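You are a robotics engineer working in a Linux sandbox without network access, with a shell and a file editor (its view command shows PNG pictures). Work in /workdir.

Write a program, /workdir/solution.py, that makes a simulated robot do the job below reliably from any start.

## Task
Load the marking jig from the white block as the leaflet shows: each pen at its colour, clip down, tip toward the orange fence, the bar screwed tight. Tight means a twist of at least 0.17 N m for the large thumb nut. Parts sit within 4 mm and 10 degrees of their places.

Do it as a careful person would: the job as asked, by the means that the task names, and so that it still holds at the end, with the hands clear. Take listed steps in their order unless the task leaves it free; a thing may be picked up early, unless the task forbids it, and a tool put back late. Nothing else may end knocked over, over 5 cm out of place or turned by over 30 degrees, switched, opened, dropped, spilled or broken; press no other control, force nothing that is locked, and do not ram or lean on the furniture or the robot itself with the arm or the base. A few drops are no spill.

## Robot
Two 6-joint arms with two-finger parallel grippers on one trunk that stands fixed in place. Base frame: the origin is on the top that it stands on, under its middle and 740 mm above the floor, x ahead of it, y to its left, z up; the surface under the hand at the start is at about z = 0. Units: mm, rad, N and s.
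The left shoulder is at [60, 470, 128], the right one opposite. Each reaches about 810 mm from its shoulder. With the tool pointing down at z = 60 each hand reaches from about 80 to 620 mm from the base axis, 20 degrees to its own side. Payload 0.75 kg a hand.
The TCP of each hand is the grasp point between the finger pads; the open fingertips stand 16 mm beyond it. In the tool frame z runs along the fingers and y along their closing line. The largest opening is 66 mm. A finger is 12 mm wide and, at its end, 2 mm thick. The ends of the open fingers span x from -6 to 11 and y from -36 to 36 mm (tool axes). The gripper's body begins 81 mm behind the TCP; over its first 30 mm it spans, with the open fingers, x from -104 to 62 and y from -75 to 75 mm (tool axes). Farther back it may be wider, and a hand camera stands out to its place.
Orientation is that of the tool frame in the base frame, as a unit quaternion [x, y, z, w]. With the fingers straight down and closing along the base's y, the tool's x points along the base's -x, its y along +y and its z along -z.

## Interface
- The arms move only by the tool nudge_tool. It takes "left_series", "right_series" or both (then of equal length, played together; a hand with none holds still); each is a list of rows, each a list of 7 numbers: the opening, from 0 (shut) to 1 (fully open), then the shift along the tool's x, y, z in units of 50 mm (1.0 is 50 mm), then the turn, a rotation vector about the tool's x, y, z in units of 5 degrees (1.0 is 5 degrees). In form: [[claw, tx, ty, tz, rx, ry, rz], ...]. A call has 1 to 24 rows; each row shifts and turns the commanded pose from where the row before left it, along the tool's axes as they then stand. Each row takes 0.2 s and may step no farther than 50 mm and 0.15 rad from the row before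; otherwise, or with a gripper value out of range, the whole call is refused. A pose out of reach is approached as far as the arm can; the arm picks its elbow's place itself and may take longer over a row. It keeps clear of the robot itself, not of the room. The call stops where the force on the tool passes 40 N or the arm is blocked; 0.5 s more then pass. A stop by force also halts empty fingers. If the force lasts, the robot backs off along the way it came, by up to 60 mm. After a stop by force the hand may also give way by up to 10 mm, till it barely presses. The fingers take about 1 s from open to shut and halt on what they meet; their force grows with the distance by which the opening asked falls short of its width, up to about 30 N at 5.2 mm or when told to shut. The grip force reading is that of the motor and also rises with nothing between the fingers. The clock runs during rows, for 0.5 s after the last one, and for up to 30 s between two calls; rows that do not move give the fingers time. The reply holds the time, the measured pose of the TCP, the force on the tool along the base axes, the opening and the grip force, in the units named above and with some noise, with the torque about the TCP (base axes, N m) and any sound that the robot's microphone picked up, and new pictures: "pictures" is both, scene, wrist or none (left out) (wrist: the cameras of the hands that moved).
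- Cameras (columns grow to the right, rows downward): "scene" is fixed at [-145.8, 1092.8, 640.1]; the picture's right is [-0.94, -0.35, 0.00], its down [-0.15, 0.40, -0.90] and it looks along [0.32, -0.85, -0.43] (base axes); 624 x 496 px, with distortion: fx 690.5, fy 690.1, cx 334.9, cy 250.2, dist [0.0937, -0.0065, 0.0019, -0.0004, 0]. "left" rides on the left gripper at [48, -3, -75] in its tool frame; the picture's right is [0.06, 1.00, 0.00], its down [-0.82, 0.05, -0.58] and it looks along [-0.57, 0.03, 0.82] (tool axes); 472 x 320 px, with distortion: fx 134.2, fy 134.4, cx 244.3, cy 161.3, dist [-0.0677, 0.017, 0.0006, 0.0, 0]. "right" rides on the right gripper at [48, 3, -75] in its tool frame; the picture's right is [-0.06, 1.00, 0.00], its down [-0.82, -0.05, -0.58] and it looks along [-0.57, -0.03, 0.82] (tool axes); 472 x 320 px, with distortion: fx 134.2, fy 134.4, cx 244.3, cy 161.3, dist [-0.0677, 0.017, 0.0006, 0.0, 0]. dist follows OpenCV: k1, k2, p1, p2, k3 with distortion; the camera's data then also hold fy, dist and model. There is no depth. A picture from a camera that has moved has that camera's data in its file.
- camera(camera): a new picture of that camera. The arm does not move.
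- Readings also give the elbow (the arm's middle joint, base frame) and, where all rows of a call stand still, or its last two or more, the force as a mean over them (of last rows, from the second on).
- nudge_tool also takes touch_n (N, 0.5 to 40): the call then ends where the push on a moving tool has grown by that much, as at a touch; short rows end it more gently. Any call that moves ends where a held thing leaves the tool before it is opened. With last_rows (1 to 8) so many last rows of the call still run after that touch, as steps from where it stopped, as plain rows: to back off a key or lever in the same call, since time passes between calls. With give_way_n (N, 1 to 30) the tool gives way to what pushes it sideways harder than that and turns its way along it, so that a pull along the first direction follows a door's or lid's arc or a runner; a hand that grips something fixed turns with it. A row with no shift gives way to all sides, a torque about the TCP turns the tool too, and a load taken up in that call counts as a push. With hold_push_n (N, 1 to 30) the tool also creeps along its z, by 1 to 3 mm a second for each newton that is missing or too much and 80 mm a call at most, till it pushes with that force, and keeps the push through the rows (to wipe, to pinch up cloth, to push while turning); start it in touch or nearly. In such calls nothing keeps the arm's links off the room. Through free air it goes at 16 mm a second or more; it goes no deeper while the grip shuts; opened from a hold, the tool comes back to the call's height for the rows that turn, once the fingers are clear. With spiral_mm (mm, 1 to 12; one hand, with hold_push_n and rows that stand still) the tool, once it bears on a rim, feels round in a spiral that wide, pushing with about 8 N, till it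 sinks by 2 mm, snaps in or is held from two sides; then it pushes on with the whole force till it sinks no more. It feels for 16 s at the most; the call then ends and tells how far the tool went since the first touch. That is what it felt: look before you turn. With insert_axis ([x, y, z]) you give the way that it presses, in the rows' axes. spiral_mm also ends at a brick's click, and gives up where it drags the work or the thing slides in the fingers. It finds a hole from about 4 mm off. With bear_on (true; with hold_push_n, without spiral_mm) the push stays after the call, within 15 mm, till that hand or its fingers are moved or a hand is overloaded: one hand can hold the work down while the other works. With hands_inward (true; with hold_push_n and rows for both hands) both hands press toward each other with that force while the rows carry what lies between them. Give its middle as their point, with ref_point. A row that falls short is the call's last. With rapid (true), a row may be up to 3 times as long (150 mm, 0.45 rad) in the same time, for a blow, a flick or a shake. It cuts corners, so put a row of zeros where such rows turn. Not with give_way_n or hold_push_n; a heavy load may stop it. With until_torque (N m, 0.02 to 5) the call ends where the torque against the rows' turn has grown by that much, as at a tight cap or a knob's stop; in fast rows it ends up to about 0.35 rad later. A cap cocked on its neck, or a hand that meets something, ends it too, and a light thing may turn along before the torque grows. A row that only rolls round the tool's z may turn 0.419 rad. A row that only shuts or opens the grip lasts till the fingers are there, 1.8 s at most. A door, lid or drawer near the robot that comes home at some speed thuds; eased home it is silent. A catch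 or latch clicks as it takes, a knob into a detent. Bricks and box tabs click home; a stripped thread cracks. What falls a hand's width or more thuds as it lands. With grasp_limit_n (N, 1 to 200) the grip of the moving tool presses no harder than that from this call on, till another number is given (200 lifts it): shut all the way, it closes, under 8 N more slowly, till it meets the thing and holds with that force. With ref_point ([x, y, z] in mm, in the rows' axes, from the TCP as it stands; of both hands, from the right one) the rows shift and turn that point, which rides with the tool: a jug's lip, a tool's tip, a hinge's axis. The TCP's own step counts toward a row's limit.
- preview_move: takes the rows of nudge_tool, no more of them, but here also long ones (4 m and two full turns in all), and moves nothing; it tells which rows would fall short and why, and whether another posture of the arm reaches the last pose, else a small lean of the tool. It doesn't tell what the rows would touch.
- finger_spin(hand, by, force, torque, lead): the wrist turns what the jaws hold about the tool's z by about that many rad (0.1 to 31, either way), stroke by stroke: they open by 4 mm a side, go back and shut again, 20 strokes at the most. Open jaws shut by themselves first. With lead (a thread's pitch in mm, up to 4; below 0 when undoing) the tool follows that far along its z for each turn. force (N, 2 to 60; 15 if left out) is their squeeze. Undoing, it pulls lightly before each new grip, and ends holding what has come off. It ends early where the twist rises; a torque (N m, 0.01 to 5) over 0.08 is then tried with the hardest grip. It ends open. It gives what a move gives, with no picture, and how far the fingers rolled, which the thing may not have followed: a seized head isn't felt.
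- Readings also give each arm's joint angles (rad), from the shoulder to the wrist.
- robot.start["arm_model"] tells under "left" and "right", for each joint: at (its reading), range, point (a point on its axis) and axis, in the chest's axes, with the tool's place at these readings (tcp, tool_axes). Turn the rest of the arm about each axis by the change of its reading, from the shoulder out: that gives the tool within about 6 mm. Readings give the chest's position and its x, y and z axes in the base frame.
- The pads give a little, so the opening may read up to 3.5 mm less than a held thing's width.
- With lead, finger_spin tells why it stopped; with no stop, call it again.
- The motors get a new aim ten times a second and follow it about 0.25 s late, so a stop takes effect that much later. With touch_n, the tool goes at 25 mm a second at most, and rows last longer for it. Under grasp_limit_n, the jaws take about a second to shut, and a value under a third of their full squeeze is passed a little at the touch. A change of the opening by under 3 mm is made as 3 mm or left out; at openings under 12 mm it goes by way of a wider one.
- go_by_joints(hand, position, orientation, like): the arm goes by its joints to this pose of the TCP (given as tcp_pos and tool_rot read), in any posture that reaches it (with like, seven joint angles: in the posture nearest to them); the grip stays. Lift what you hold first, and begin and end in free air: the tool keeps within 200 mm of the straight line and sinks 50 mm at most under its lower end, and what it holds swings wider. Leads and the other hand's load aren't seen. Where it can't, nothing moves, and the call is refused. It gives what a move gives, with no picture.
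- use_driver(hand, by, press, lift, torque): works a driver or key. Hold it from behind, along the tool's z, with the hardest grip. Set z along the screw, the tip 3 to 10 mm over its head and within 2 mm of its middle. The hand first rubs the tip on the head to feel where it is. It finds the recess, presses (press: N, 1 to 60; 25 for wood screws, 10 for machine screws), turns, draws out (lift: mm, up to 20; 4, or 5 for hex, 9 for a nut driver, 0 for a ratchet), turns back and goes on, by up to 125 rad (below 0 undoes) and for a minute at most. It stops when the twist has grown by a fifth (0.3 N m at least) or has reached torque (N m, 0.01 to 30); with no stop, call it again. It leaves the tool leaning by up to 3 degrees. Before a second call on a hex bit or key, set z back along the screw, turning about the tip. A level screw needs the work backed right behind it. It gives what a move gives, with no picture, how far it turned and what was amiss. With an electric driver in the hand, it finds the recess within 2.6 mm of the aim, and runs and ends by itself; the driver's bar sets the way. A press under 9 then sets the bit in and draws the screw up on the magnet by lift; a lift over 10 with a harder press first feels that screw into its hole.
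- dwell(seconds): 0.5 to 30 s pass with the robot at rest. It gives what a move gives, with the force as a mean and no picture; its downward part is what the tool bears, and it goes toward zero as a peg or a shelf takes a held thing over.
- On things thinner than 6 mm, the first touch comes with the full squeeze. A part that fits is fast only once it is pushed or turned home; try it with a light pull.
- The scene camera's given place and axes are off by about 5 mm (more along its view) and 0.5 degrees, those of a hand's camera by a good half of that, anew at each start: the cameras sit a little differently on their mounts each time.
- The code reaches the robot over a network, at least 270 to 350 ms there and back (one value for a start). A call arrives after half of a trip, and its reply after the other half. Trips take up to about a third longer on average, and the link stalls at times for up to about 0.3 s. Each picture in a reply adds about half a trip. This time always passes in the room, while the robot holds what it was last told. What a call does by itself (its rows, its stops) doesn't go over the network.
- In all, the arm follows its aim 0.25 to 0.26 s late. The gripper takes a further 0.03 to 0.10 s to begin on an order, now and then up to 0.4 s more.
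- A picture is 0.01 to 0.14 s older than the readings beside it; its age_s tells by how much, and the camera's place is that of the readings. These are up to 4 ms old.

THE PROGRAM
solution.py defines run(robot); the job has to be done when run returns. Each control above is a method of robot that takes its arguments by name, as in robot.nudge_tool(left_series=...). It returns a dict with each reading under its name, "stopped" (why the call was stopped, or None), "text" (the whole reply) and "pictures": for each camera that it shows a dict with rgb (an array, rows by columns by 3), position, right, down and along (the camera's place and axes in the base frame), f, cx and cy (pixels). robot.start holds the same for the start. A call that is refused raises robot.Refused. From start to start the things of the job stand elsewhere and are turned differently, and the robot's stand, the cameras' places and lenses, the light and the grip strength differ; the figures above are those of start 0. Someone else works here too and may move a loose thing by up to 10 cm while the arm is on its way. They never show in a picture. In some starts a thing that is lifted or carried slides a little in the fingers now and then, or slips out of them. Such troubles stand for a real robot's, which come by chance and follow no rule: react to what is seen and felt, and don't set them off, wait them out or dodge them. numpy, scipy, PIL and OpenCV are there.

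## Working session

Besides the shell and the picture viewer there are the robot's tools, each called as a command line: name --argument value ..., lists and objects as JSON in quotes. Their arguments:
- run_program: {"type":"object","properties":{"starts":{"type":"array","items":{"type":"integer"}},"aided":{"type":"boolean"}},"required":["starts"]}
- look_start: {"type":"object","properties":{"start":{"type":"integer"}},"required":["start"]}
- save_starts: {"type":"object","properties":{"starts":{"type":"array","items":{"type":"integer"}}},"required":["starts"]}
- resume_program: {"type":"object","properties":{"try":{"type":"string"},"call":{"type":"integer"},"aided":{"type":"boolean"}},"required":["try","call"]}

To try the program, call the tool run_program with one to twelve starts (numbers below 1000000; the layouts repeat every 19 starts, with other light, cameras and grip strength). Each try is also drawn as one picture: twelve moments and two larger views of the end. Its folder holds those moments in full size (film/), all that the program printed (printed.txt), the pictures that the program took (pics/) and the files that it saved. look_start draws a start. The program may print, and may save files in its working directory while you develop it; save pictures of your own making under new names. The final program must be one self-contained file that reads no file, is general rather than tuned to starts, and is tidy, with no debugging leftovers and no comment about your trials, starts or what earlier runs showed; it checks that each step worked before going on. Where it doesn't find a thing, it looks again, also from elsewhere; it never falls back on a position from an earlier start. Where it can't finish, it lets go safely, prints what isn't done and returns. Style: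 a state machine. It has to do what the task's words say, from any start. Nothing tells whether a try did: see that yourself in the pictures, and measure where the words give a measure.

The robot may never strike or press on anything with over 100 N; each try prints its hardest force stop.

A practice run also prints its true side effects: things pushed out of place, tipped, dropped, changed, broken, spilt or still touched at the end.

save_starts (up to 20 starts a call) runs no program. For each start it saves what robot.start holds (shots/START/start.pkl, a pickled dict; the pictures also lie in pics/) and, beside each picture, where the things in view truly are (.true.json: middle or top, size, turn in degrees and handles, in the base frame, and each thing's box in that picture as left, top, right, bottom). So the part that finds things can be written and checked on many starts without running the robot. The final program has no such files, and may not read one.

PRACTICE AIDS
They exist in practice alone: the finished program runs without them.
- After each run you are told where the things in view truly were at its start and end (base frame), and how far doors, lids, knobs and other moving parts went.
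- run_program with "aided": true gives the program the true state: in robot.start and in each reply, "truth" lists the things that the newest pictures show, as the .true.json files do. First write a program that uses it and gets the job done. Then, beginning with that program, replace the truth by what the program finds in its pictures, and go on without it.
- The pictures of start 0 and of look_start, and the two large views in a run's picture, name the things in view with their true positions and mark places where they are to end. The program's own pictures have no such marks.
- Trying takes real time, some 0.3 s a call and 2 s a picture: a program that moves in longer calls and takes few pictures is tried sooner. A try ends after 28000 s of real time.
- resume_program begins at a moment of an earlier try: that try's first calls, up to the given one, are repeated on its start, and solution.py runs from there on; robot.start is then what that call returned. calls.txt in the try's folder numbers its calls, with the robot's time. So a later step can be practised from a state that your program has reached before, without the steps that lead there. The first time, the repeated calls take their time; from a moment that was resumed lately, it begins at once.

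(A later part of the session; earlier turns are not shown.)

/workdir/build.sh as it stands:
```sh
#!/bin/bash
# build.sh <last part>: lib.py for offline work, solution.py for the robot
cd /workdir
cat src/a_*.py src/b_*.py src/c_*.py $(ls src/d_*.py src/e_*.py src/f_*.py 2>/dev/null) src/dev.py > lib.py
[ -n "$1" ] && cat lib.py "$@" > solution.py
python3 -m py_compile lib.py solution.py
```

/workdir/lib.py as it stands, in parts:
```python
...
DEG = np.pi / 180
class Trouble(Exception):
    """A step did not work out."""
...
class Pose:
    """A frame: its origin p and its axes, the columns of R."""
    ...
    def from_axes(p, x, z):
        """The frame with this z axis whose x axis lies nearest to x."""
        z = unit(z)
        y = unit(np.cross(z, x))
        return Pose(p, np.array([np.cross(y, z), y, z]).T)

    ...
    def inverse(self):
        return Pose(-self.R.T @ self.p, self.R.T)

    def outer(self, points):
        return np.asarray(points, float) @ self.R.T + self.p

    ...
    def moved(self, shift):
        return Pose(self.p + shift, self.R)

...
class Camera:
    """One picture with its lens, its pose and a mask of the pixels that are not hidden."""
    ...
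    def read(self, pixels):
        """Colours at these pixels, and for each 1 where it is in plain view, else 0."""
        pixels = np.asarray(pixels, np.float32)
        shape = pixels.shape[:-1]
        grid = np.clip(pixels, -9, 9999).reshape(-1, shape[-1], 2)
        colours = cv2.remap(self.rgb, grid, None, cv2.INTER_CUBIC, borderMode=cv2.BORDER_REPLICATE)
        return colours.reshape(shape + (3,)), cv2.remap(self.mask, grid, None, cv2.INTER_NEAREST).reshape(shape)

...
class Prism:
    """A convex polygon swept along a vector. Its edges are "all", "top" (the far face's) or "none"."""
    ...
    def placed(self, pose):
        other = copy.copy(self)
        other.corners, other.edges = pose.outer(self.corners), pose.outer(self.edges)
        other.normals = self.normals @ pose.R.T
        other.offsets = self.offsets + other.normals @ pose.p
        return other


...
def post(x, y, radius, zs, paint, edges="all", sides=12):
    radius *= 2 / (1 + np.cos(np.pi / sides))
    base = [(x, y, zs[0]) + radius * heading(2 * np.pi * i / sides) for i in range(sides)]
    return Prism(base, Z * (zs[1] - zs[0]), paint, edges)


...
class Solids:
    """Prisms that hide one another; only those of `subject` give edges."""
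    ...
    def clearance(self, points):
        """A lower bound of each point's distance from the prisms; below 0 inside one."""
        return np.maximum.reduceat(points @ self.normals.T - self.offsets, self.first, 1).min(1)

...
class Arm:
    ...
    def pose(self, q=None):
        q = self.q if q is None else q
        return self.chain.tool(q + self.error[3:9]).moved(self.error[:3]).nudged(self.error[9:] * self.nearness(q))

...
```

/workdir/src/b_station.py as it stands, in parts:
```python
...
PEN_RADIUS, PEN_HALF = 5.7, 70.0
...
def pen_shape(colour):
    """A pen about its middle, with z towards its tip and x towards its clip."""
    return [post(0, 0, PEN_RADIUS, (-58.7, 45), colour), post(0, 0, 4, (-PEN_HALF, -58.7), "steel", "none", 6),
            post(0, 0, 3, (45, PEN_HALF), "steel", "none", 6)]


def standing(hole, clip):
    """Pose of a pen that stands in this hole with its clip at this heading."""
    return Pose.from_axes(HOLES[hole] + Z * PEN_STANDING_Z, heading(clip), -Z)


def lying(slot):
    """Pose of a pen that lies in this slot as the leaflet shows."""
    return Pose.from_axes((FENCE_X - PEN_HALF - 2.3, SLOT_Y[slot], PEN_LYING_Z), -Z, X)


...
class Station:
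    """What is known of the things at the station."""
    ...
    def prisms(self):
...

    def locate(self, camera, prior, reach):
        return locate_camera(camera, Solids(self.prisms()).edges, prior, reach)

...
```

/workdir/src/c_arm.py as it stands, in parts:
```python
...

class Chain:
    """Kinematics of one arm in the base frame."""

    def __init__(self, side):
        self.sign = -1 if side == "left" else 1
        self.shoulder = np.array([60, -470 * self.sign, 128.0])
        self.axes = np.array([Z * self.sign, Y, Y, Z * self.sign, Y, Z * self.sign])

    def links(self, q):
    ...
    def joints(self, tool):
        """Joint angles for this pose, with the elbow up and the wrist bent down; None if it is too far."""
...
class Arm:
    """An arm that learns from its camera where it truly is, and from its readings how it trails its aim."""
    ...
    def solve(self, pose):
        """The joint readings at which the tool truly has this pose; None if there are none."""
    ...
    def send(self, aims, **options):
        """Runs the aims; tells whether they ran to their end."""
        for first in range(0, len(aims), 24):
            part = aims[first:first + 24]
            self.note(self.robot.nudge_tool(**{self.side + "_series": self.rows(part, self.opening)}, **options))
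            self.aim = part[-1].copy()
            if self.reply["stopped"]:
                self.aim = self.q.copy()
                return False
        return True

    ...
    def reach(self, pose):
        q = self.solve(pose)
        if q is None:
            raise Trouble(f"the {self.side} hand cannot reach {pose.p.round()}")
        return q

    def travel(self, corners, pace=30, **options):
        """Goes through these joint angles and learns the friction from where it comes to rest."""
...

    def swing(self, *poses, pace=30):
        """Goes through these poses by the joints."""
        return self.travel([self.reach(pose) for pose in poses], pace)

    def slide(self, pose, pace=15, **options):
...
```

```bash
cd /workdir; cat runs/005_start3/printed.txt | cut -c1-220 | head -90
```

```text
jump t 1.0 miss None lag [  0.    -3.34 -16.93  -0.     3.96  -0.99] w 66.0 0.1 [-5.4, 0.9, -4.0] None
jump t 2.2 miss None lag [ -1.58   3.2  -18.13   0.26   6.27  -0.14] w 66.0 0.0 [-4.8, 2.8, -5.2] None
swing t 5.3 miss None lag [  6.03   1.   -17.57  -2.73   2.62   7.04] w 66.0 0.0 [-5.8, -3.9, -5.5] None
swing t 8.2 miss None lag [ 1.65 -9.31 -0.3   0.34 -2.76  3.97] w 66.0 0.1 [-7.0, 8.0, -8.7] None
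look 1 left t=8 n=446 good=0.83 tool [-3.34 -5.93  0.67] [-2.   -1.84 -0.05] sd [1.49 0.8  0.45]
look 2 right t=5 n=337 good=0.88 tool [ 0.83  6.14 -0.04] [ 0.42 -4.34 -5.73] sd [1.26 0.6  0.75]
hover t 18.5 miss [-0.25 -0.69  4.23 -0.7  -0.84  0.08] lag [ 0.39 -5.12  5.45 -0.43 -8.27  2.51] w 24.2 0.1 [1.1, -1.3, 2.7] None
look 3 left t=18 n=494 good=0.84 tool [-0.59  0.52 -0.89] [0.04 0.04 0.11] sd [0.44 0.22 0.47]
      truth {'centre': [259.0, 280.0, 76.0], 'size': [16.0, 12.0, 140.0], 'yaw': -14.0, 'tilt': 0, 'foot_top_z': [6.0, 146.0]}
   settle [ 0.33 -1.22  0.15] -> [ 0.3  -1.18  0.69] [-0.69 -0.83 -0.02]
   settle [ 0.3  -1.18  0.69] -> [-0.42 -0.49  1.89] [-0.42 -0.54 -0.02]
   settle [-0.42 -0.49  1.89] -> [-0.3  -0.56  2.04] [-0.45 -0.57 -0.01]
   settle [-0.3  -0.56  2.04] -> [ 0.29 -0.15  2.36] [-0.41 -0.6   0.14]
   settle [ 0.29 -0.15  2.36] -> [0.93 0.62 2.53] [-0.54 -0.51  0.08]
   settle [0.93 0.62 2.53] -> [-0.26 -0.3   1.98] [-0.47 -0.44  0.19]
down t 29.9 miss [ 0.54 -0.96  2.22 -0.52 -0.5   0.14] lag [ 0.48  1.81  5.39  2.28 -9.34  5.14] w 24.2 0.0 [0.8, -0.5, 4.1] None
look 4 left t=30 n=522 good=0.79 tool [-0.25 -0.07  0.4 ] [ 0.1  -0.02 -0.01] sd [0.33 0.13 0.33]
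   settle [ 0.74 -0.9   1.95] -> [ 0.9  -0.55  2.44] [-0.46 -0.5  -0.11]
   settle [ 0.9  -0.55  2.44] -> [ 0.45 -0.12  2.  ] [-0.36 -0.45 -0.15]
grip t 35.9 miss [-0.24  0.66  1.48 -0.15 -0.22 -0.14] lag [  0.67 -19.22  -7.47   1.64  -3.72   1.14] w 11.0 14.8 [1.9, 0.4, 0.2] None
look 5 left t=36 n=499 good=0.78 tool [0.11 0.12 0.34] [-0.07  0.05  0.04] sd [0.27 0.15 0.34]
      truth {'centre': [259.0, 279.0, 76.0], 'size': [16.0, 12.0, 140.0], 'yaw': -14.0, 'tilt': 0, 'foot_top_z': [6.0, 146.0]}
turned t 42.2 miss [-0.02  0.81  1.88 -0.14 -0.32  0.45] lag [  0.01 -19.48   7.    -0.48  -2.93  10.19] w 11.0 15.2 [5.0, -5.0, 4.8] None
look 6 left t=42 n=304 good=0.87 tool [-0.45  0.13 -0.13] [ 0.    0.02 -0.01] sd [0.14 0.1  0.2 ]
      truth {'centre': [260.0, 277.0, 76.0], 'size': [16.0, 12.0, 140.0], 'yaw': 89.0, 'tilt': 1, 'foot_top_z': [6.0, 146.0]}
look 7 left t=46 n=311 good=0.87 tool [0.3  0.01 0.01] [0.01 0.12 0.01] sd [0.14 0.1  0.2 ]
      truth {'centre': [260.0, 277.0, 76.0], 'size': [16.0, 12.0, 140.0], 'yaw': 89.0, 'tilt': 1, 'foot_top_z': [6.0, 146.0]}
up t 49.0 miss [ 0.65 -0.17  6.52 -0.86 -0.69 -0.15] lag [ -3.18 -26.42 -13.16   0.01   6.74  -2.9 ] w 24.0 0.1 [0.7, 0.2, -4.3] None
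look 8 left t=49 n=302 good=0.82 tool [0.05 0.06 0.22] [ 0.13 -0.02 -0.07] sd [0.23 0.16 0.24]
look 9 left t=60 n=383 good=0.82 tool [-0.43 -0.16 -1.49] [-0.25  0.   -0.09] sd [0.22 0.28 0.51]
before t 63.9 miss [-0.68 -0.3  -0.3  -0.46 -0.21 -0.16] lag [ -5.7   10.14   9.59   9.88  -1.33 -17.24] w 24.0 0.1 [0.7, 0.7, 3.4] None
look 10 left t=64 n=341 good=0.74 tool [-0.36 -0.49 -0.51] [-0.19  0.12  0.03] sd [0.2  0.17 0.28]
look 11 left t=67 n=326 good=0.73 tool [ 0.23 -0.07 -0.57] [ 0.11  0.06 -0.07] sd [0.16 0.14 0.22]
at t 70.0 miss [ 0.02 -0.25  0.88 -0.12  0.07 -0.1 ] lag [ 1.94  6.96  3.56  3.43 -0.04 -2.85] w 24.0 0.0 [1.2, 0.6, 3.8] None
look 12 left t=70 n=277 good=0.72 tool [-0.39  0.2   0.4 ] [ 0.01 -0.03 -0.03] sd [0.14 0.13 0.17]
grip t 72.6 miss [ 0.87 -0.49  0.94 -0.15  0.06 -0.05] lag [ 2.18  6.12  1.98  3.26  0.02 -0.85] w 10.6 32.6 [0.8, 0.6, 3.5] None
look 13 left t=73 n=270 good=0.70 tool [-0.01 -0.08 -0.01] [0.02 0.01 0.03] sd [0.14 0.13 0.16]
      truth {'centre': [260.0, 277.0, 76.0], 'size': [16.0, 12.0, 140.0], 'yaw': 89.0, 'tilt': 1, 'foot_top_z': [6.0, 146.0]}
lifted t 76.4 miss [ 3.35 -0.17  3.62 -0.3  -0.77  0.18] lag [  0.05 -14.91 -15.55   2.     4.67   0.95] w 10.6 33.4 [0.0, -0.8, -5.2] None
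look 14 left t=76 n=333 good=0.78 tool [ 0.41 -0.06  0.05] [-0.14 -0.    0.12] sd [0.13 0.16 0.25]
over t 89.8 miss [ 0.16 -0.71  5.59 -0.93 -0.19 -0.12] lag [ 1.17 -5.55  9.08 -0.86 -9.05  1.61] w 10.6 33.5 [0.8, -0.9, 3.4] None
look 15 left t=90 n=653 good=0.86 tool [-0.98 -0.49 -0.81] [ 0.19 -0.01  0.08] sd [0.09 0.08 0.04]
      truth {'centre': [310.0, 118.0, 49.0], 'size': [16.0, 12.0, 140.0], 'yaw': -87.0, 'tilt': 89, 'foot_top_z': [39.0, 59.0]}
   settle [ 1.12 -0.23 -9.62] -> [ 0.21 -2.58  5.1 ] [-2.21 -1.01 -0.13]
   settle [ 0.21 -2.58  5.1 ] -> [-0.43 -2.41  6.01] [-2.   -1.16  0.11]
   settle [-0.43 -2.41  6.01] -> [-0.39 -2.26  4.36] [-1.66 -1.   -0.13]
   settle [-0.39 -2.26  4.36] -> [ 0.26 -0.77  2.23] [-0.88 -0.85  0.06]
   settle [ 0.26 -0.77  2.23] -> [ 0.57 -1.36  1.13] [-0.81 -0.56  0.25]
   settle [ 0.57 -1.36  1.13] -> [ 0.86 -0.24  0.83] [-0.65 -0.53  0.53]
look 16 left t=98 n=625 good=0.85 tool [ 0.34 -0.39  0.4 ] [ 0.03 -0.06 -0.08] sd [0.09 0.09 0.05]
placed t 101.6 miss [-0.3   0.76 -1.83  0.12  0.28  0.03] lag [-0.24 10.51  7.85  1.84 -6.53  0.09] w 10.6 32.7 [-1.5, -2.1, 13.8] None
look 17 left t=102 n=605 good=0.88 tool [-0.22  0.05 -0.43] [ 0.02 -0.02  0.07] sd [0.09 0.07 0.04]
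      truth {'centre': [311.0, 117.0, 27.0], 'size': [16.0, 12.0, 140.0], 'yaw': -87.0, 'tilt': 90, 'foot_top_z': [17.0, 37.0]}
open t 104.2 miss [ 0.77 -1.91  5.01 -0.6  -0.31 -0.24] lag [ 2.1  -1.43  4.18 -4.22 -4.98  2.09] w 17.6 0.1 [-0.2, -0.9, 3.1] None
look 18 left t=104 n=635 good=0.82 tool [-0.19  0.11 -0.33] [ 0.15  0.01 -0.11] sd [0.08 0.06 0.03]
      truth {'centre': [312.0, 117.0, 27.0], 'size': [16.0, 12.0, 140.0], 'yaw': -90.0, 'tilt': 90, 'foot_top_z': [18.0, 35.0]}
look 19 left t=108 n=758 good=0.83 tool [0.3  0.06 0.61] [-0.01  0.08  0.12] sd [0.1  0.09 0.06]
      truth {'centre': [312.0, 117.0, 27.0], 'size': [16.0, 12.0, 140.0], 'yaw': 90.0, 'tilt': 90, 'foot_top_z': [18.0, 35.0]}
hover t 121.0 miss [ 0.82  0.86  2.   -0.32 -0.51  0.13] lag [-5.14 -0.48  8.7   1.59 -9.41  3.08] w 23.5 0.1 [0.8, -0.2, 3.1] None
look 20 left t=121 n=648 good=0.84 tool [ 0.1   0.29 -0.28] [-0.06 -0.01  0.  ] sd [0.29 0.19 0.24]
      truth {'centre': [301.0, 231.0, 76.0], 'size': [16.0, 12.0, 140.0], 'yaw': 8.0, 'tilt': 0, 'foot_top_z': [6.0, 146.0]}
   settle [ 0.74  0.59 -2.78] -> [0.39 0.69 3.09] [-0.78 -1.   -0.12]
   settle [0.39 0.69 3.09] -> [-0.68 -0.2   4.06] [-0.85 -0.8  -0.08]
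   settle [-0.68 -0.2   4.06] -> [-0.03 -0.71  1.61] [-0.58 -0.51 -0.07]
   settle [-0.03 -0.71  1.61] -> [ 0.02 -0.77  1.63] [-0.59 -0.52 -0.07]
   settle [ 0.02 -0.77  1.63] -> [ 0.27 -0.05  0.22] [-0.37 -0.07  0.16]
down t 131.3 miss [-0.2  -0.07  2.5  -0.45 -0.26 -0.16] lag [-4.21 -1.02  8.04  6.11 -6.98 -3.55] w 23.5 0.0 [1.0, -0.1, 4.1] None
look 21 left t=131 n=570 good=0.83 tool [ 0.18 -0.18 -0.04] [ 0.03 -0.01 -0.02] sd [0.18 0.13 0.17]
grip t 134.7 miss [-0.01 -0.14  3.81 -0.36 -0.65 -0.12] lag [-0.73 -3.27  6.32 -0.62 -6.65  2.45] w 11.0 10.5 [-1.5, 0.5, 3.6] None
look 22 left t=135 n=523 good=0.84 tool [-0.03 -0.05  0.08] [-0.06 -0.02  0.04] sd [0.17 0.15 0.17]
      truth {'centre': [301.0, 231.0, 76.0], 'size': [16.0, 12.0, 140.0], 'yaw': 8.0, 'tilt': 0, 'foot_top_z': [6.0, 146.0]}
turned t 140.8 miss [-0.12 -1.3   3.73 -0.56 -0.1   0.24] lag [  1.99 -30.3    0.86   4.47  -2.94  -2.06] w 11.0 10.4 [4.9, -4.2, 0.3] None
look 23 left t=141 n=384 good=0.79 tool [-0.09 -0.45  0.26] [-0.    0.12  0.05] sd [0.19 0.11 0.17]
      truth {'centre': [303.0, 234.0, 76.0], 'size': [16.0, 12.0, 140.0], 'yaw': -88.0, 'tilt': 0, 'foot_top_z': [6.0, 146.0]}
look 24 left t=144 n=501 good=0.81 tool [ 0.09 -0.11  0.02] [-0.07  0.01  0.05] sd [0.16 0.1  0.16]
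      truth {'centre': [302.0, 234.0, 76.0], 'size': [16.0, 12.0, 140.0], 'yaw': -88.0, 'tilt': 0, 'foot_top_z': [6.0, 146.0]}
up t 147.2 miss [ 0.29 -0.18  3.1  -0.73 -0.56 -0.  ] lag [  0.42 -34.9   -8.18   5.72  -4.12  -5.53] w 24.0 0.1 [-0.1, 0.4, -4.5] None
look 25 left t=147 n=501 good=0.74 tool [ 0.22 -0.42  1.22] [ 0.18 -0.16 -0.17] sd [0.29 0.18 0.25]
Traceback (most recent call last):
  File "solution.py", line 841, in run
    L.swing(top(goal, 230), before.moved(Z * 110)); L.look()
    ~~~~~~~^^^^^^^^^^^^^^^^^^^^^^^^^^^^^^^^^^^^^^^
  File "solution.py", line 729, in swing
    return self.travel([self.reach(pose) for pose in poses], pace)
                        ~~~~~~~~~~^^^^^^
  File "solution.py", line 711, in reach
```

View /workdir/runs/005_start3/film.png

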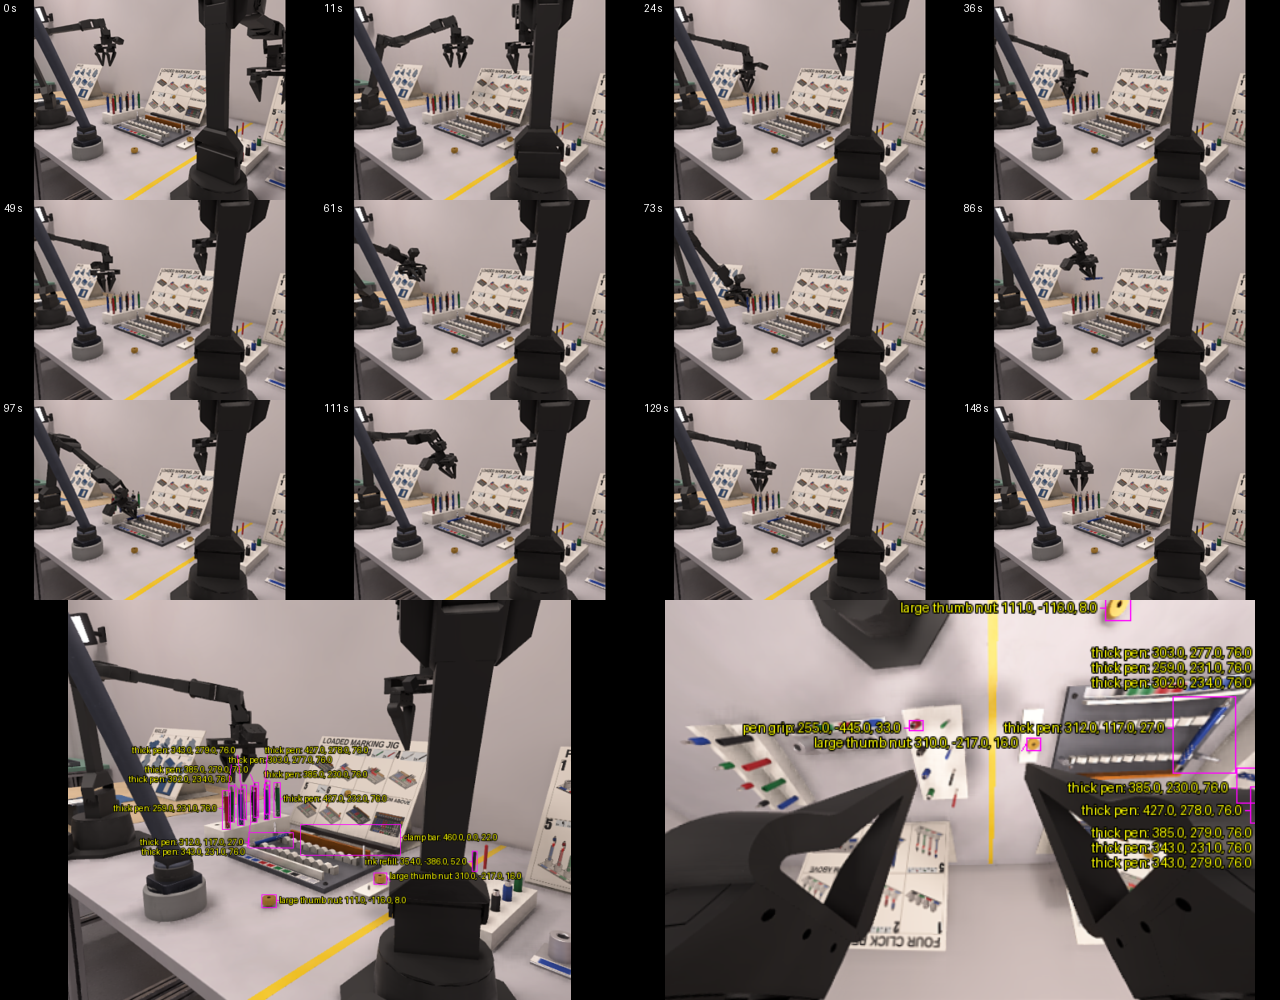

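```bash
cd /workdir; cat > tmp/lk.py <<'E'
import sys; sys.path.insert(0,'/workdir')
from lib import *
import glob
def load(run,n):
    f=glob.glob(f'/workdir/runs/{run:03d}_*/look{n:03d}.pkl')[0] if isinstance(run,int) else f'{run}/look{n:03d}.pkl'
    d=pickle.load(open(f,'rb')); c=Camera.__new__(Camera); c.__dict__.update(d['cam']); c.pose=Pose(*c.pose); c.rgb=c.rgb.astype(np.float32); c.mask=c.mask.astype(np.float32)
    d['camera']=c; d['tool']=c.pose@Pose(*d['mount']).inverse(); return d
def sheet(ims,cols,out='/workdir/tmp/a.png'):
    H=max(i.shape[0] for i in ims);W=max(i.shape[1] for i in ims)
    ims=[np.pad(i,((0,H-i.shape[0]),(0,W-i.shape[1]),(0,0))) for i in ims]
    while len(ims)%cols: ims.append(ims[0]*0)
    cv2.imwrite(out,np.vstack([np.hstack(ims[i:i+cols]) for i in range(0,len(ims),cols)]))
def crop(c,x0,y0,x1,y1,k,label=''):
    im=cv2.resize(c.rgb[y0:y1,x0:x1].astype(np.uint8),None,fx=k,fy=k,interpolation=cv2.INTER_CUBIC)[...,::-1].copy()
    cv2.putText(im,str(label),(4,14),0,0.5,(0,200,255),1); return im
if __name__=='__main__':
    run=int(sys.argv[1]); x0,y0,x1,y1=map(int,sys.argv[2].split(',')); k=float(sys.argv[3]); cols=int(sys.argv[4])
    sheet([crop(load(run,int(n))['camera'],x0,y0,x1,y1,k,n) for n in sys.argv[5:]],cols)
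E
python3 - <<'E'
import sys; sys.path.insert(0,'/workdir/tmp')
from lk import *
import json
for n in range(1,26):
    d=load(5,n)
    print(n,[(t['centre'],t['yaw'],t['tilt']) for t in d['truth'] if t['name']=='thick pen' and np.linalg.norm(np.array(t['centre'])-(301,279,76))<10])
E
python3 tmp/lk.py 5 170,40,320,190 4 3 3 4 5 6 7 8 20 21 24; cp tmp/a.png tmp/b.png; python3 tmp/lk.py 5 100,0,390,260 2 3 9 10 11 12 13 14 15 17 19
```

```text
1 [([301.0, 279.0, 76.0], 12.0, 0)]
2 [([301.0, 279.0, 76.0], 12.0, 0)]
3 [([301.0, 279.0, 76.0], 12.0, 0)]
4 [([301.0, 279.0, 76.0], 12.0, 0)]
5 [([301.0, 279.0, 76.0], 12.0, 0)]
6 [([301.0, 279.0, 76.0], 12.0, 0)]
7 [([301.0, 279.0, 76.0], 12.0, 0)]
8 [([301.0, 279.0, 76.0], 12.0, 0)]
9 [([301.0, 279.0, 76.0], 12.0, 0)]
10 [([301.0, 279.0, 76.0], 12.0, 0)]
11 [([301.0, 279.0, 76.0], 12.0, 0)]
12 [([301.0, 279.0, 76.0], 12.0, 0)]
13 [([301.0, 279.0, 76.0], 12.0, 0)]
14 [([301.0, 279.0, 76.0], 12.0, 0)]
15 [([303.0, 277.0, 76.0], 11.0, 4)]
16 [([303.0, 277.0, 76.0], 11.0, 4)]
17 [([303.0, 277.0, 76.0], 11.0, 4)]
18 [([303.0, 277.0, 76.0], 11.0, 4)]
19 [([303.0, 277.0, 76.0], 11.0, 4)]
20 [([303.0, 277.0, 76.0], 11.0, 4)]
21 [([303.0, 277.0, 76.0], 11.0, 4)]
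22 [([303.0, 277.0, 76.0], 11.0, 4)]
23 [([303.0, 277.0, 76.0], 11.0, 4)]
24 [([303.0, 277.0, 76.0], 11.0, 4)]
25 [([303.0, 277.0, 76.0], 11.0, 4)]
```

View /workdir/tmp/b.png

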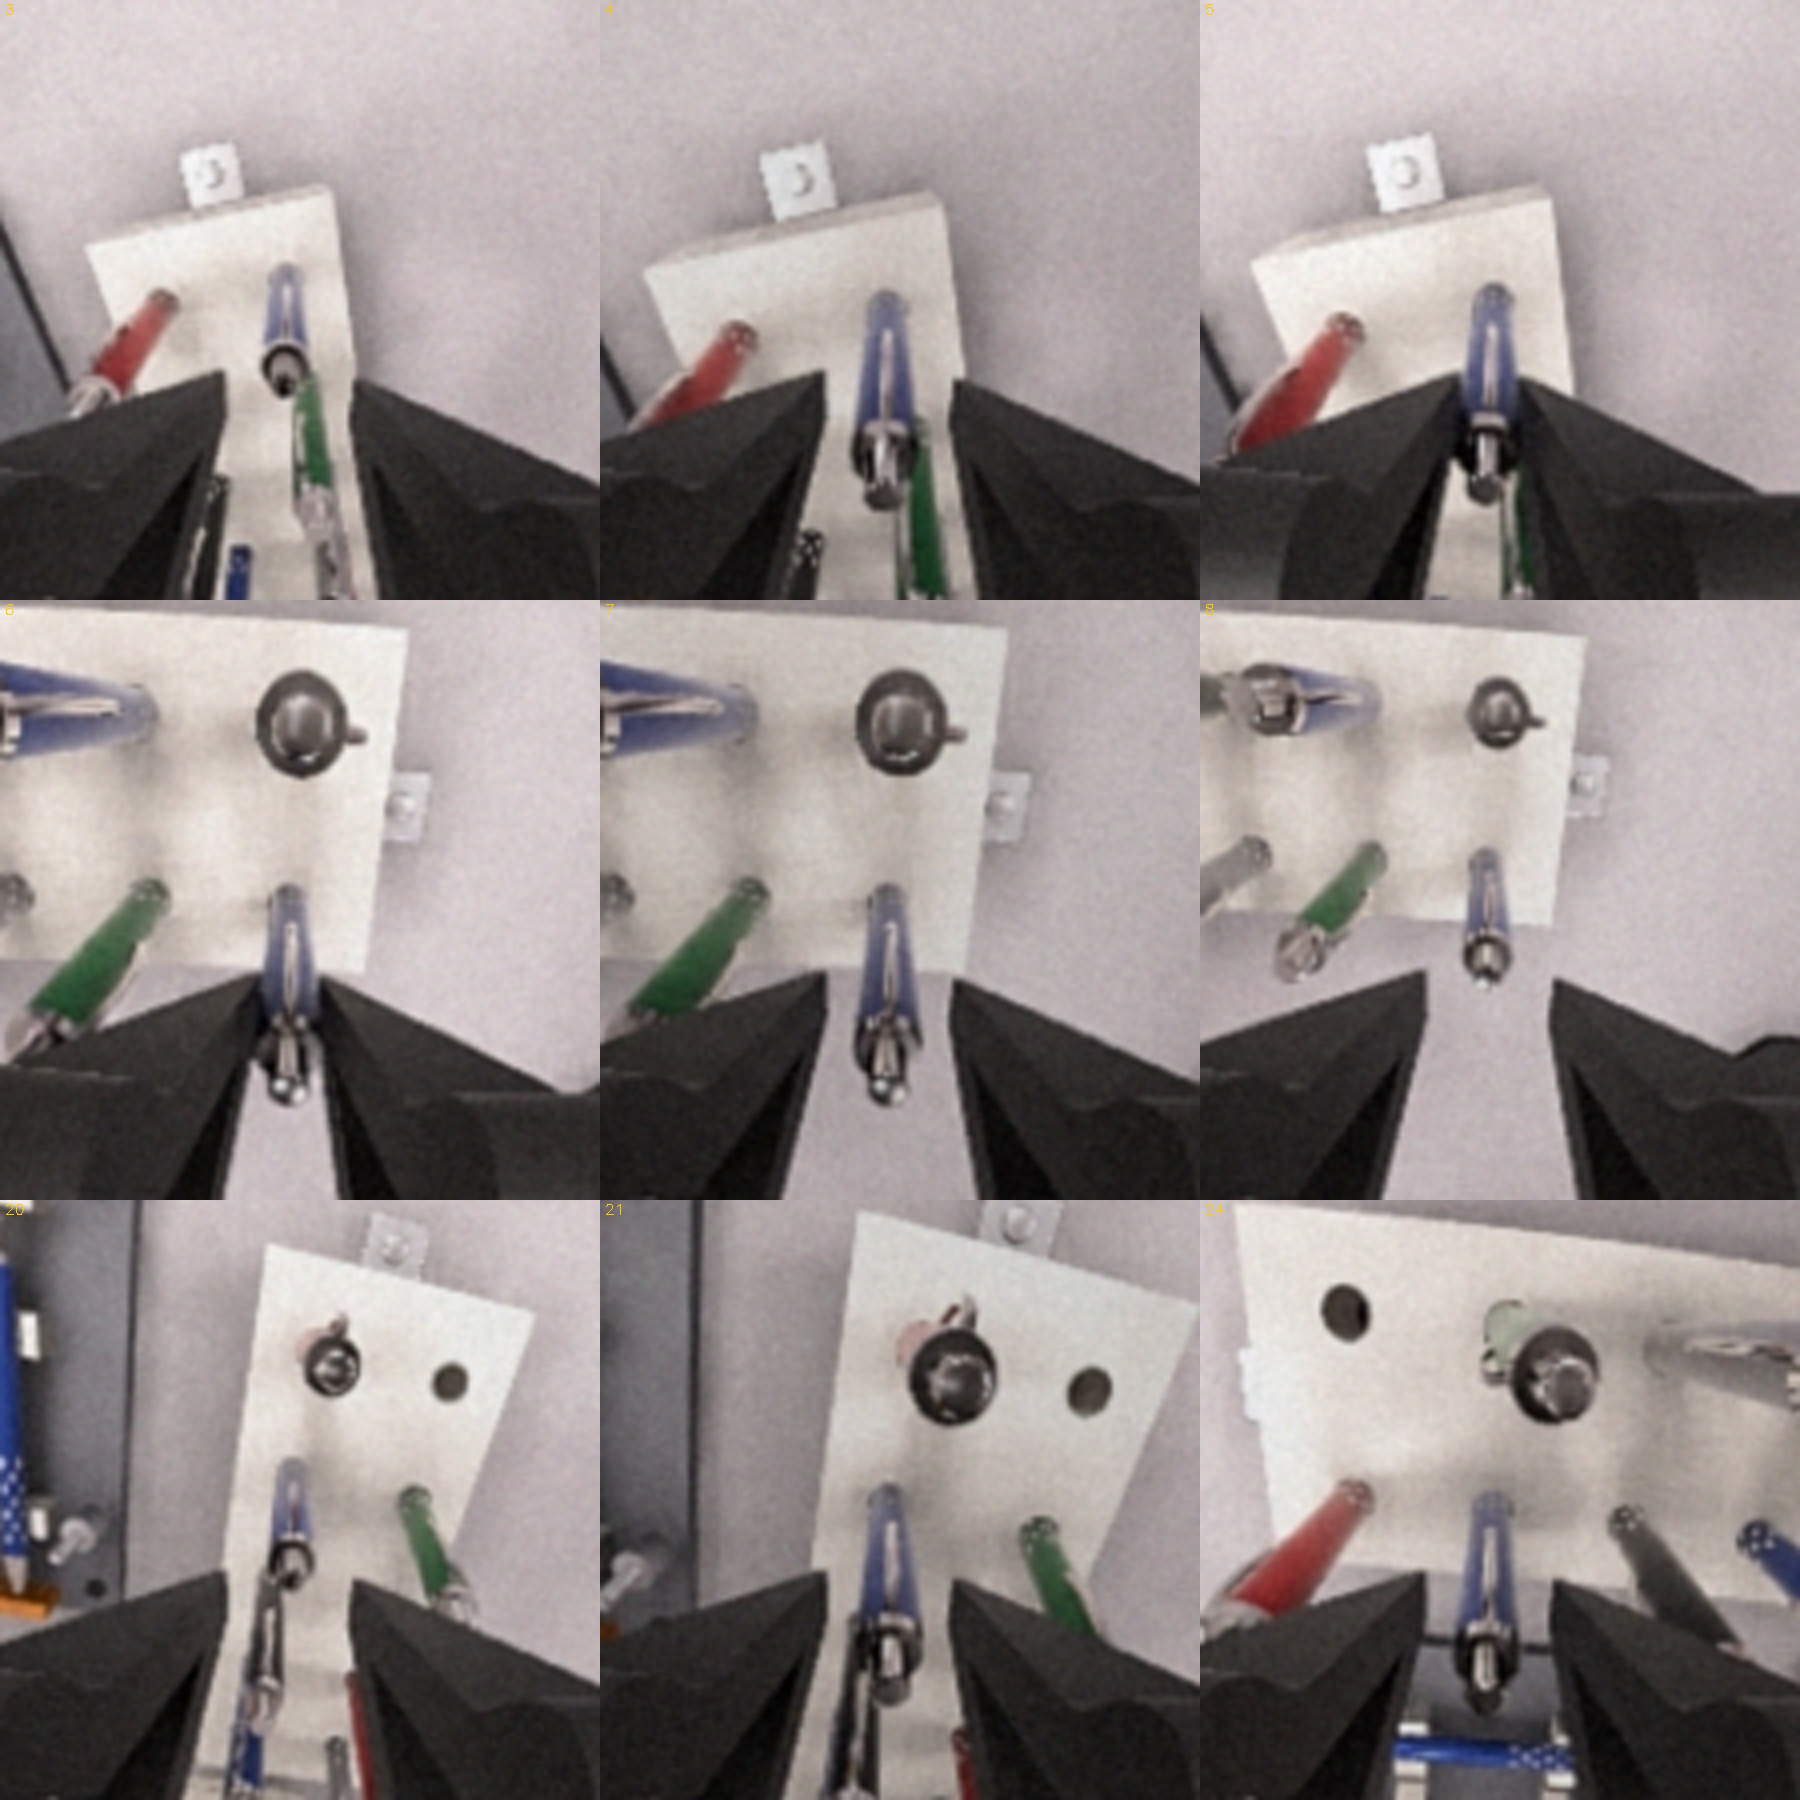

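View /workdir/tmp/a.png

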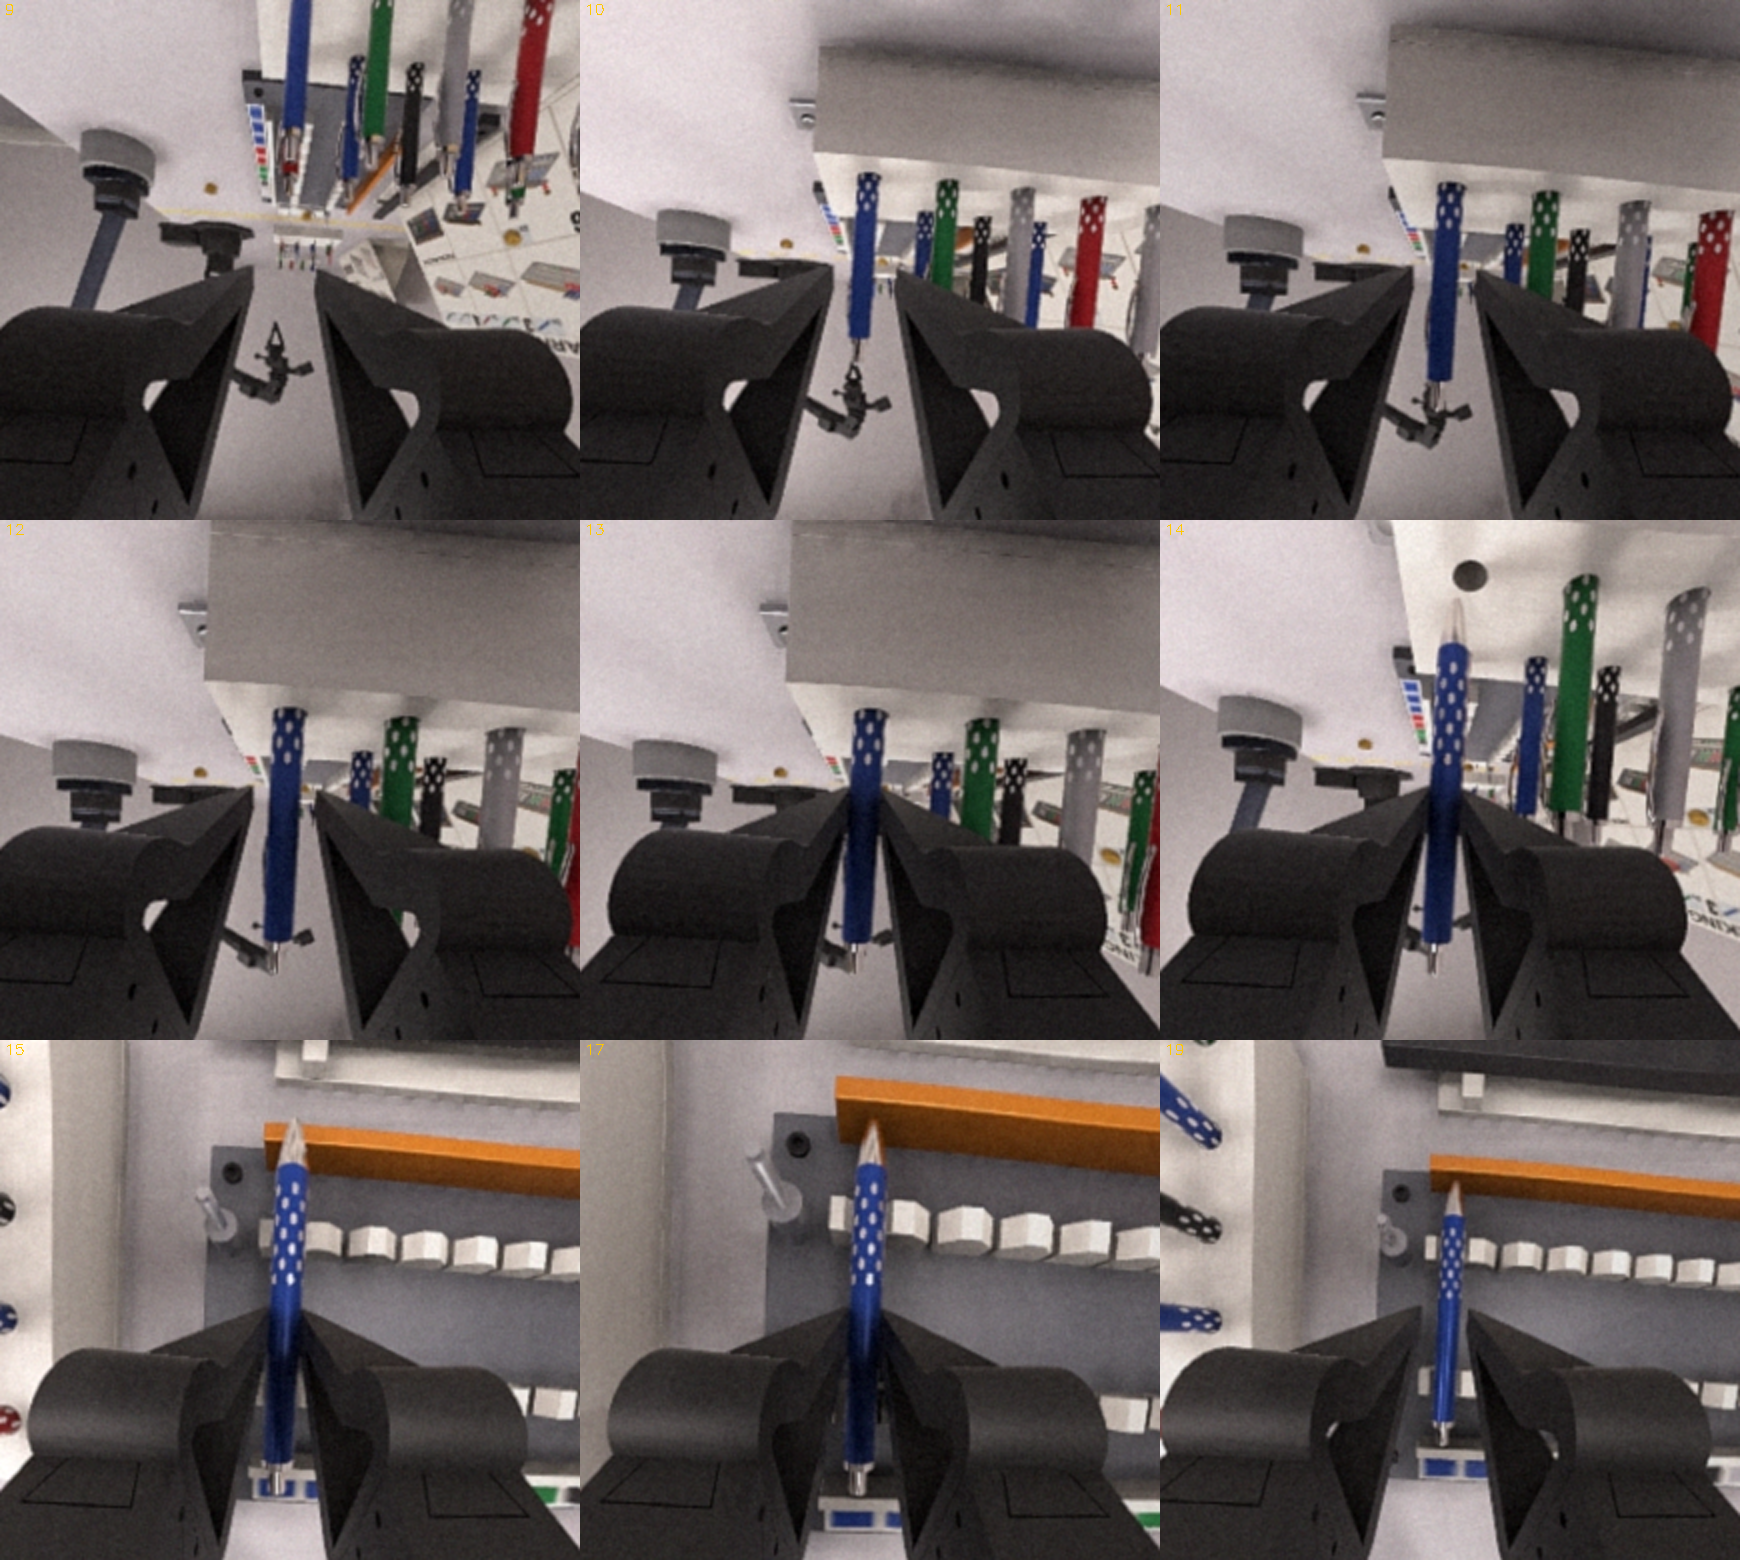

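```bash
cd /workdir; python3 - <<'E'
s=open('src/b_station.py').read()
s=s.replace('''    return [post(0, 0, PEN_RADIUS, (-58.7, 45), colour), post(0, 0, 4, (-PEN_HALF, -58.7), "steel", "none", 6),
            post(0, 0, 3, (45, PEN_HALF), "steel", "none", 6)]''','''    return [post(0, 0, PEN_RADIUS, (-58.7, 55), colour), post(0, 0, 3, (-PEN_HALF, -58.7), "steel", "none", 6),
            post(0, 0, 3, (55, PEN_HALF), "steel", "none", 6)]''')
s=s.replace('''    def locate(self, camera, prior, reach):''','''    def obstacles(self):
        """All that a hand must keep off, with generous room for the leaflet's easel."""
        easel = Prism([(466, -340, 0), (670, -340, 280), (800, -340, 0)], Y * 640, "white")
        return Solids(self.prisms() + [easel])

    def locate(self, camera, prior, reach):''')
open('src/b_station.py','w').write(s)
s=open('src/c_arm.py').read()
s=s.replace('''class Chain:''','''def lattice(corners, gap=12.0):
    """Points about `gap` apart on all lines between these corners."""
    corners = np.asarray(corners, float)
    points = np.vstack([np.linspace(a, b, int(np.linalg.norm(a - b) / gap) + 2)
                        for i, a in enumerate(corners) for b in corners[:i]])
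    return points[np.unique((points / (0.6 * gap)).round(), axis=0, return_index=True)[1]]


def block_points(xs, ys, zs):
    return lattice([(x, y, z) for x in xs for y in ys for z in zs], 20)


FINGER_POINTS = np.vstack([lattice([(-1, 0, 16), (9, 0, 16), (9, 2, 16), (-1, 2, 16), (18, 25, -34), (-20, 22, -36)], 7),
                           block_points((-25, 26), (5, 27), (-43, -70))])
HAND_POINTS = np.vstack([block_points((-25, 25), (-75, 75), (-72, -105)), block_points((46, 66), (-12, 12), (-74, -94)),
                         block_points((-108, -50), (-21, 21), (-95, -138)), block_points((-30, 30), (-30, 30), (-110, -225))])


class Chain:''')
s=s.replace('''    def swing(self, *poses, pace=30):
        """Goes through these poses by the joints."""
        return self.travel([self.reach(pose) for pose in poses], pace)
''','''    def outline(self, opening=None):
        """Points on the hand and its load in the tool frame."""
        finger = FINGER_POINTS + Y * (max(self.opening, self.width) if opening is None else opening) / 2
        return np.vstack([finger, finger * (1, -1, 1), HAND_POINTS] + [lattice(p.corners[::2], 8) for p in self.load])

    def swing(self, pose, pace=30, margin=25):
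        """Goes to this pose by the joints, with the shoulder raised on the way as far as it takes to keep clear."""
        goal, obstacles, points = self.reach(pose), self.station.obstacles(), self.outline()
        ends = [self.pose().outer(points), pose.outer(points)]
        spare = [obstacles.clearance(end) for end in ends]

        def clear(a, b):
            for q in np.linspace(a, b, int(np.abs(a - b) @ (40, 40, 30, 15, 15, 8)) + 2):
                there = self.pose(q).outer(points)
                needed = np.min([room - 1 + 0.2 * np.linalg.norm(there - end, axis=1) for room, end in zip(spare, ends)], 0)
                if (obstacles.clearance(there) < np.minimum(needed, margin)).any():
                    return False
            return True

        lifts = (0, 0.1, 0.2, 0.35, 0.5, 0.7)
        up = -np.eye(6)[1]
        for first, last in sorted(((a, b) for a in lifts for b in lifts), key=sum):
            corners = [self.q, self.q + first * up, goal + last * up, goal]
            if clear(*corners[1:3]) and clear(*corners[:2]) and clear(*corners[2:]):
                return self.travel(corners[1:], pace)
        raise Trouble(f"the {self.side} hand finds no clear way to {pose.p.round()}")
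''')
s=s.replace('''            self.aim = part[-1].copy()
''','''            self.aim = part[-1].copy()
            trace_move(self, part)
''')
open('src/c_arm.py','w').write(s)
s=open('src/dev.py').read()
s+='''MOVES = []
def trace_move(arm, aims):
    r = arm.reply
    MOVES.append(dict(side=arm.side, aims=np.array(aims), q=arm.q.copy(), dir=arm.direction.copy(), t=r["t"], F=r[arm.side + "_ft_force"], T=r[arm.side + "_torque"], stopped=r["stopped"], load=bool(arm.load), w=arm.width))
    with open("moves.pkl", "ab") as f: pickle.dump(MOVES[-1], f)
'''
open('src/dev.py','w').write(s)
E
./build.sh; cat > tmp/t3.py <<'E'
import sys; sys.path.insert(0,'/workdir/tmp')
from lk import *
class R: pass
r=R(); r.start=pickle.load(open(f'shots/3/start.pkl','rb'))
S=Station(); S.stock=dict(enumerate(['red','blue','black','blue','green','blue','green','grey','red','grey'])); del S.stock[5]
L=Arm(r,'left',S)
BETA = 30 * DEG
G = Pose.from_axes((0, 0, 0), (-np.sin(BETA), 0, np.cos(BETA)), (np.cos(BETA), 0, np.sin(BETA)))
G = G.moved((3.5, 0, 10) + 6 * G.R[:, 2])
L.load=[p.placed(G) for p in pen_shape('blue')]; L.opening=L.width=11
a=L.solve((standing(5,270*DEG)@G.inverse()).moved(Z*170)); b=L.solve((lying(0)@G.inverse()).moved(Z*220))
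P=L.outline(); print(len(P)); O=S.obstacles()
for q in np.linspace(a,b,16):
    W=L.pose(q).outer(P); c=O.clearance(W); print(L.pose(q).p, c.min().round(), P[c.argmin()], W[c.argmin()])
E
python3 tmp/t3.py
```

```text
663
[261.   285.91 260.03] 32.0 [70.12  2.78 46.61] [263.78 280.61 176.  ]
[258.23 280.58 250.61] 33.0 [63.63  2.78 42.86] [263.53 282.52 174.06]
[256.84 276.1  241.93] 29.0 [54.88  5.02 43.01] [266.48 278.52 172.74]
[256.97 272.   234.17] 26.0 [54.88  5.02 43.01] [270.47 279.72 166.02]
[258.66 267.81 227.5 ] 19.0 [70.12  2.78 46.61] [280.08 289.72 149.02]
[261.84 263.06 222.07] 13.0 [70.12  2.78 46.61] [290.32 289.13 147.2 ]
[266.32 257.29 218.03] 4.0 [67.71  0.   50.78] [298.07 284.51 144.44]
[271.84 250.09 215.48] 5.0 [67.71  0.   50.78] [311.48 279.35 146.66]
[278.03 241.1  214.51] 14.0 [70.12  2.78 46.61] [329.59 271.27 155.11]
[284.45 230.05 215.21] 16.0 [70.12 -2.78 46.61] [340.33 263.3  161.65]
[290.6  216.73 217.61] 21.0 [67.71  0.   50.78] [353.19 243.5  167.31]
[295.94 201.07 221.74] 33.0 [67.71  0.   50.78] [365.06 224.33 178.78]
[299.9  183.09 227.59] 46.0 [67.71  0.   50.78] [374.59 201.72 192.41]
[301.92 162.9  235.14] 62.0 [67.71  0.   50.78] [381.05 175.97 208.08]
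[301.45 140.76 244.34] 81.0 [67.71  0.   50.78] [383.72 147.53 225.67]
[297.97 117.   255.11] 103.0 [ -5.22 -10.39   4.44] [295.67 127.39 248.65]
```

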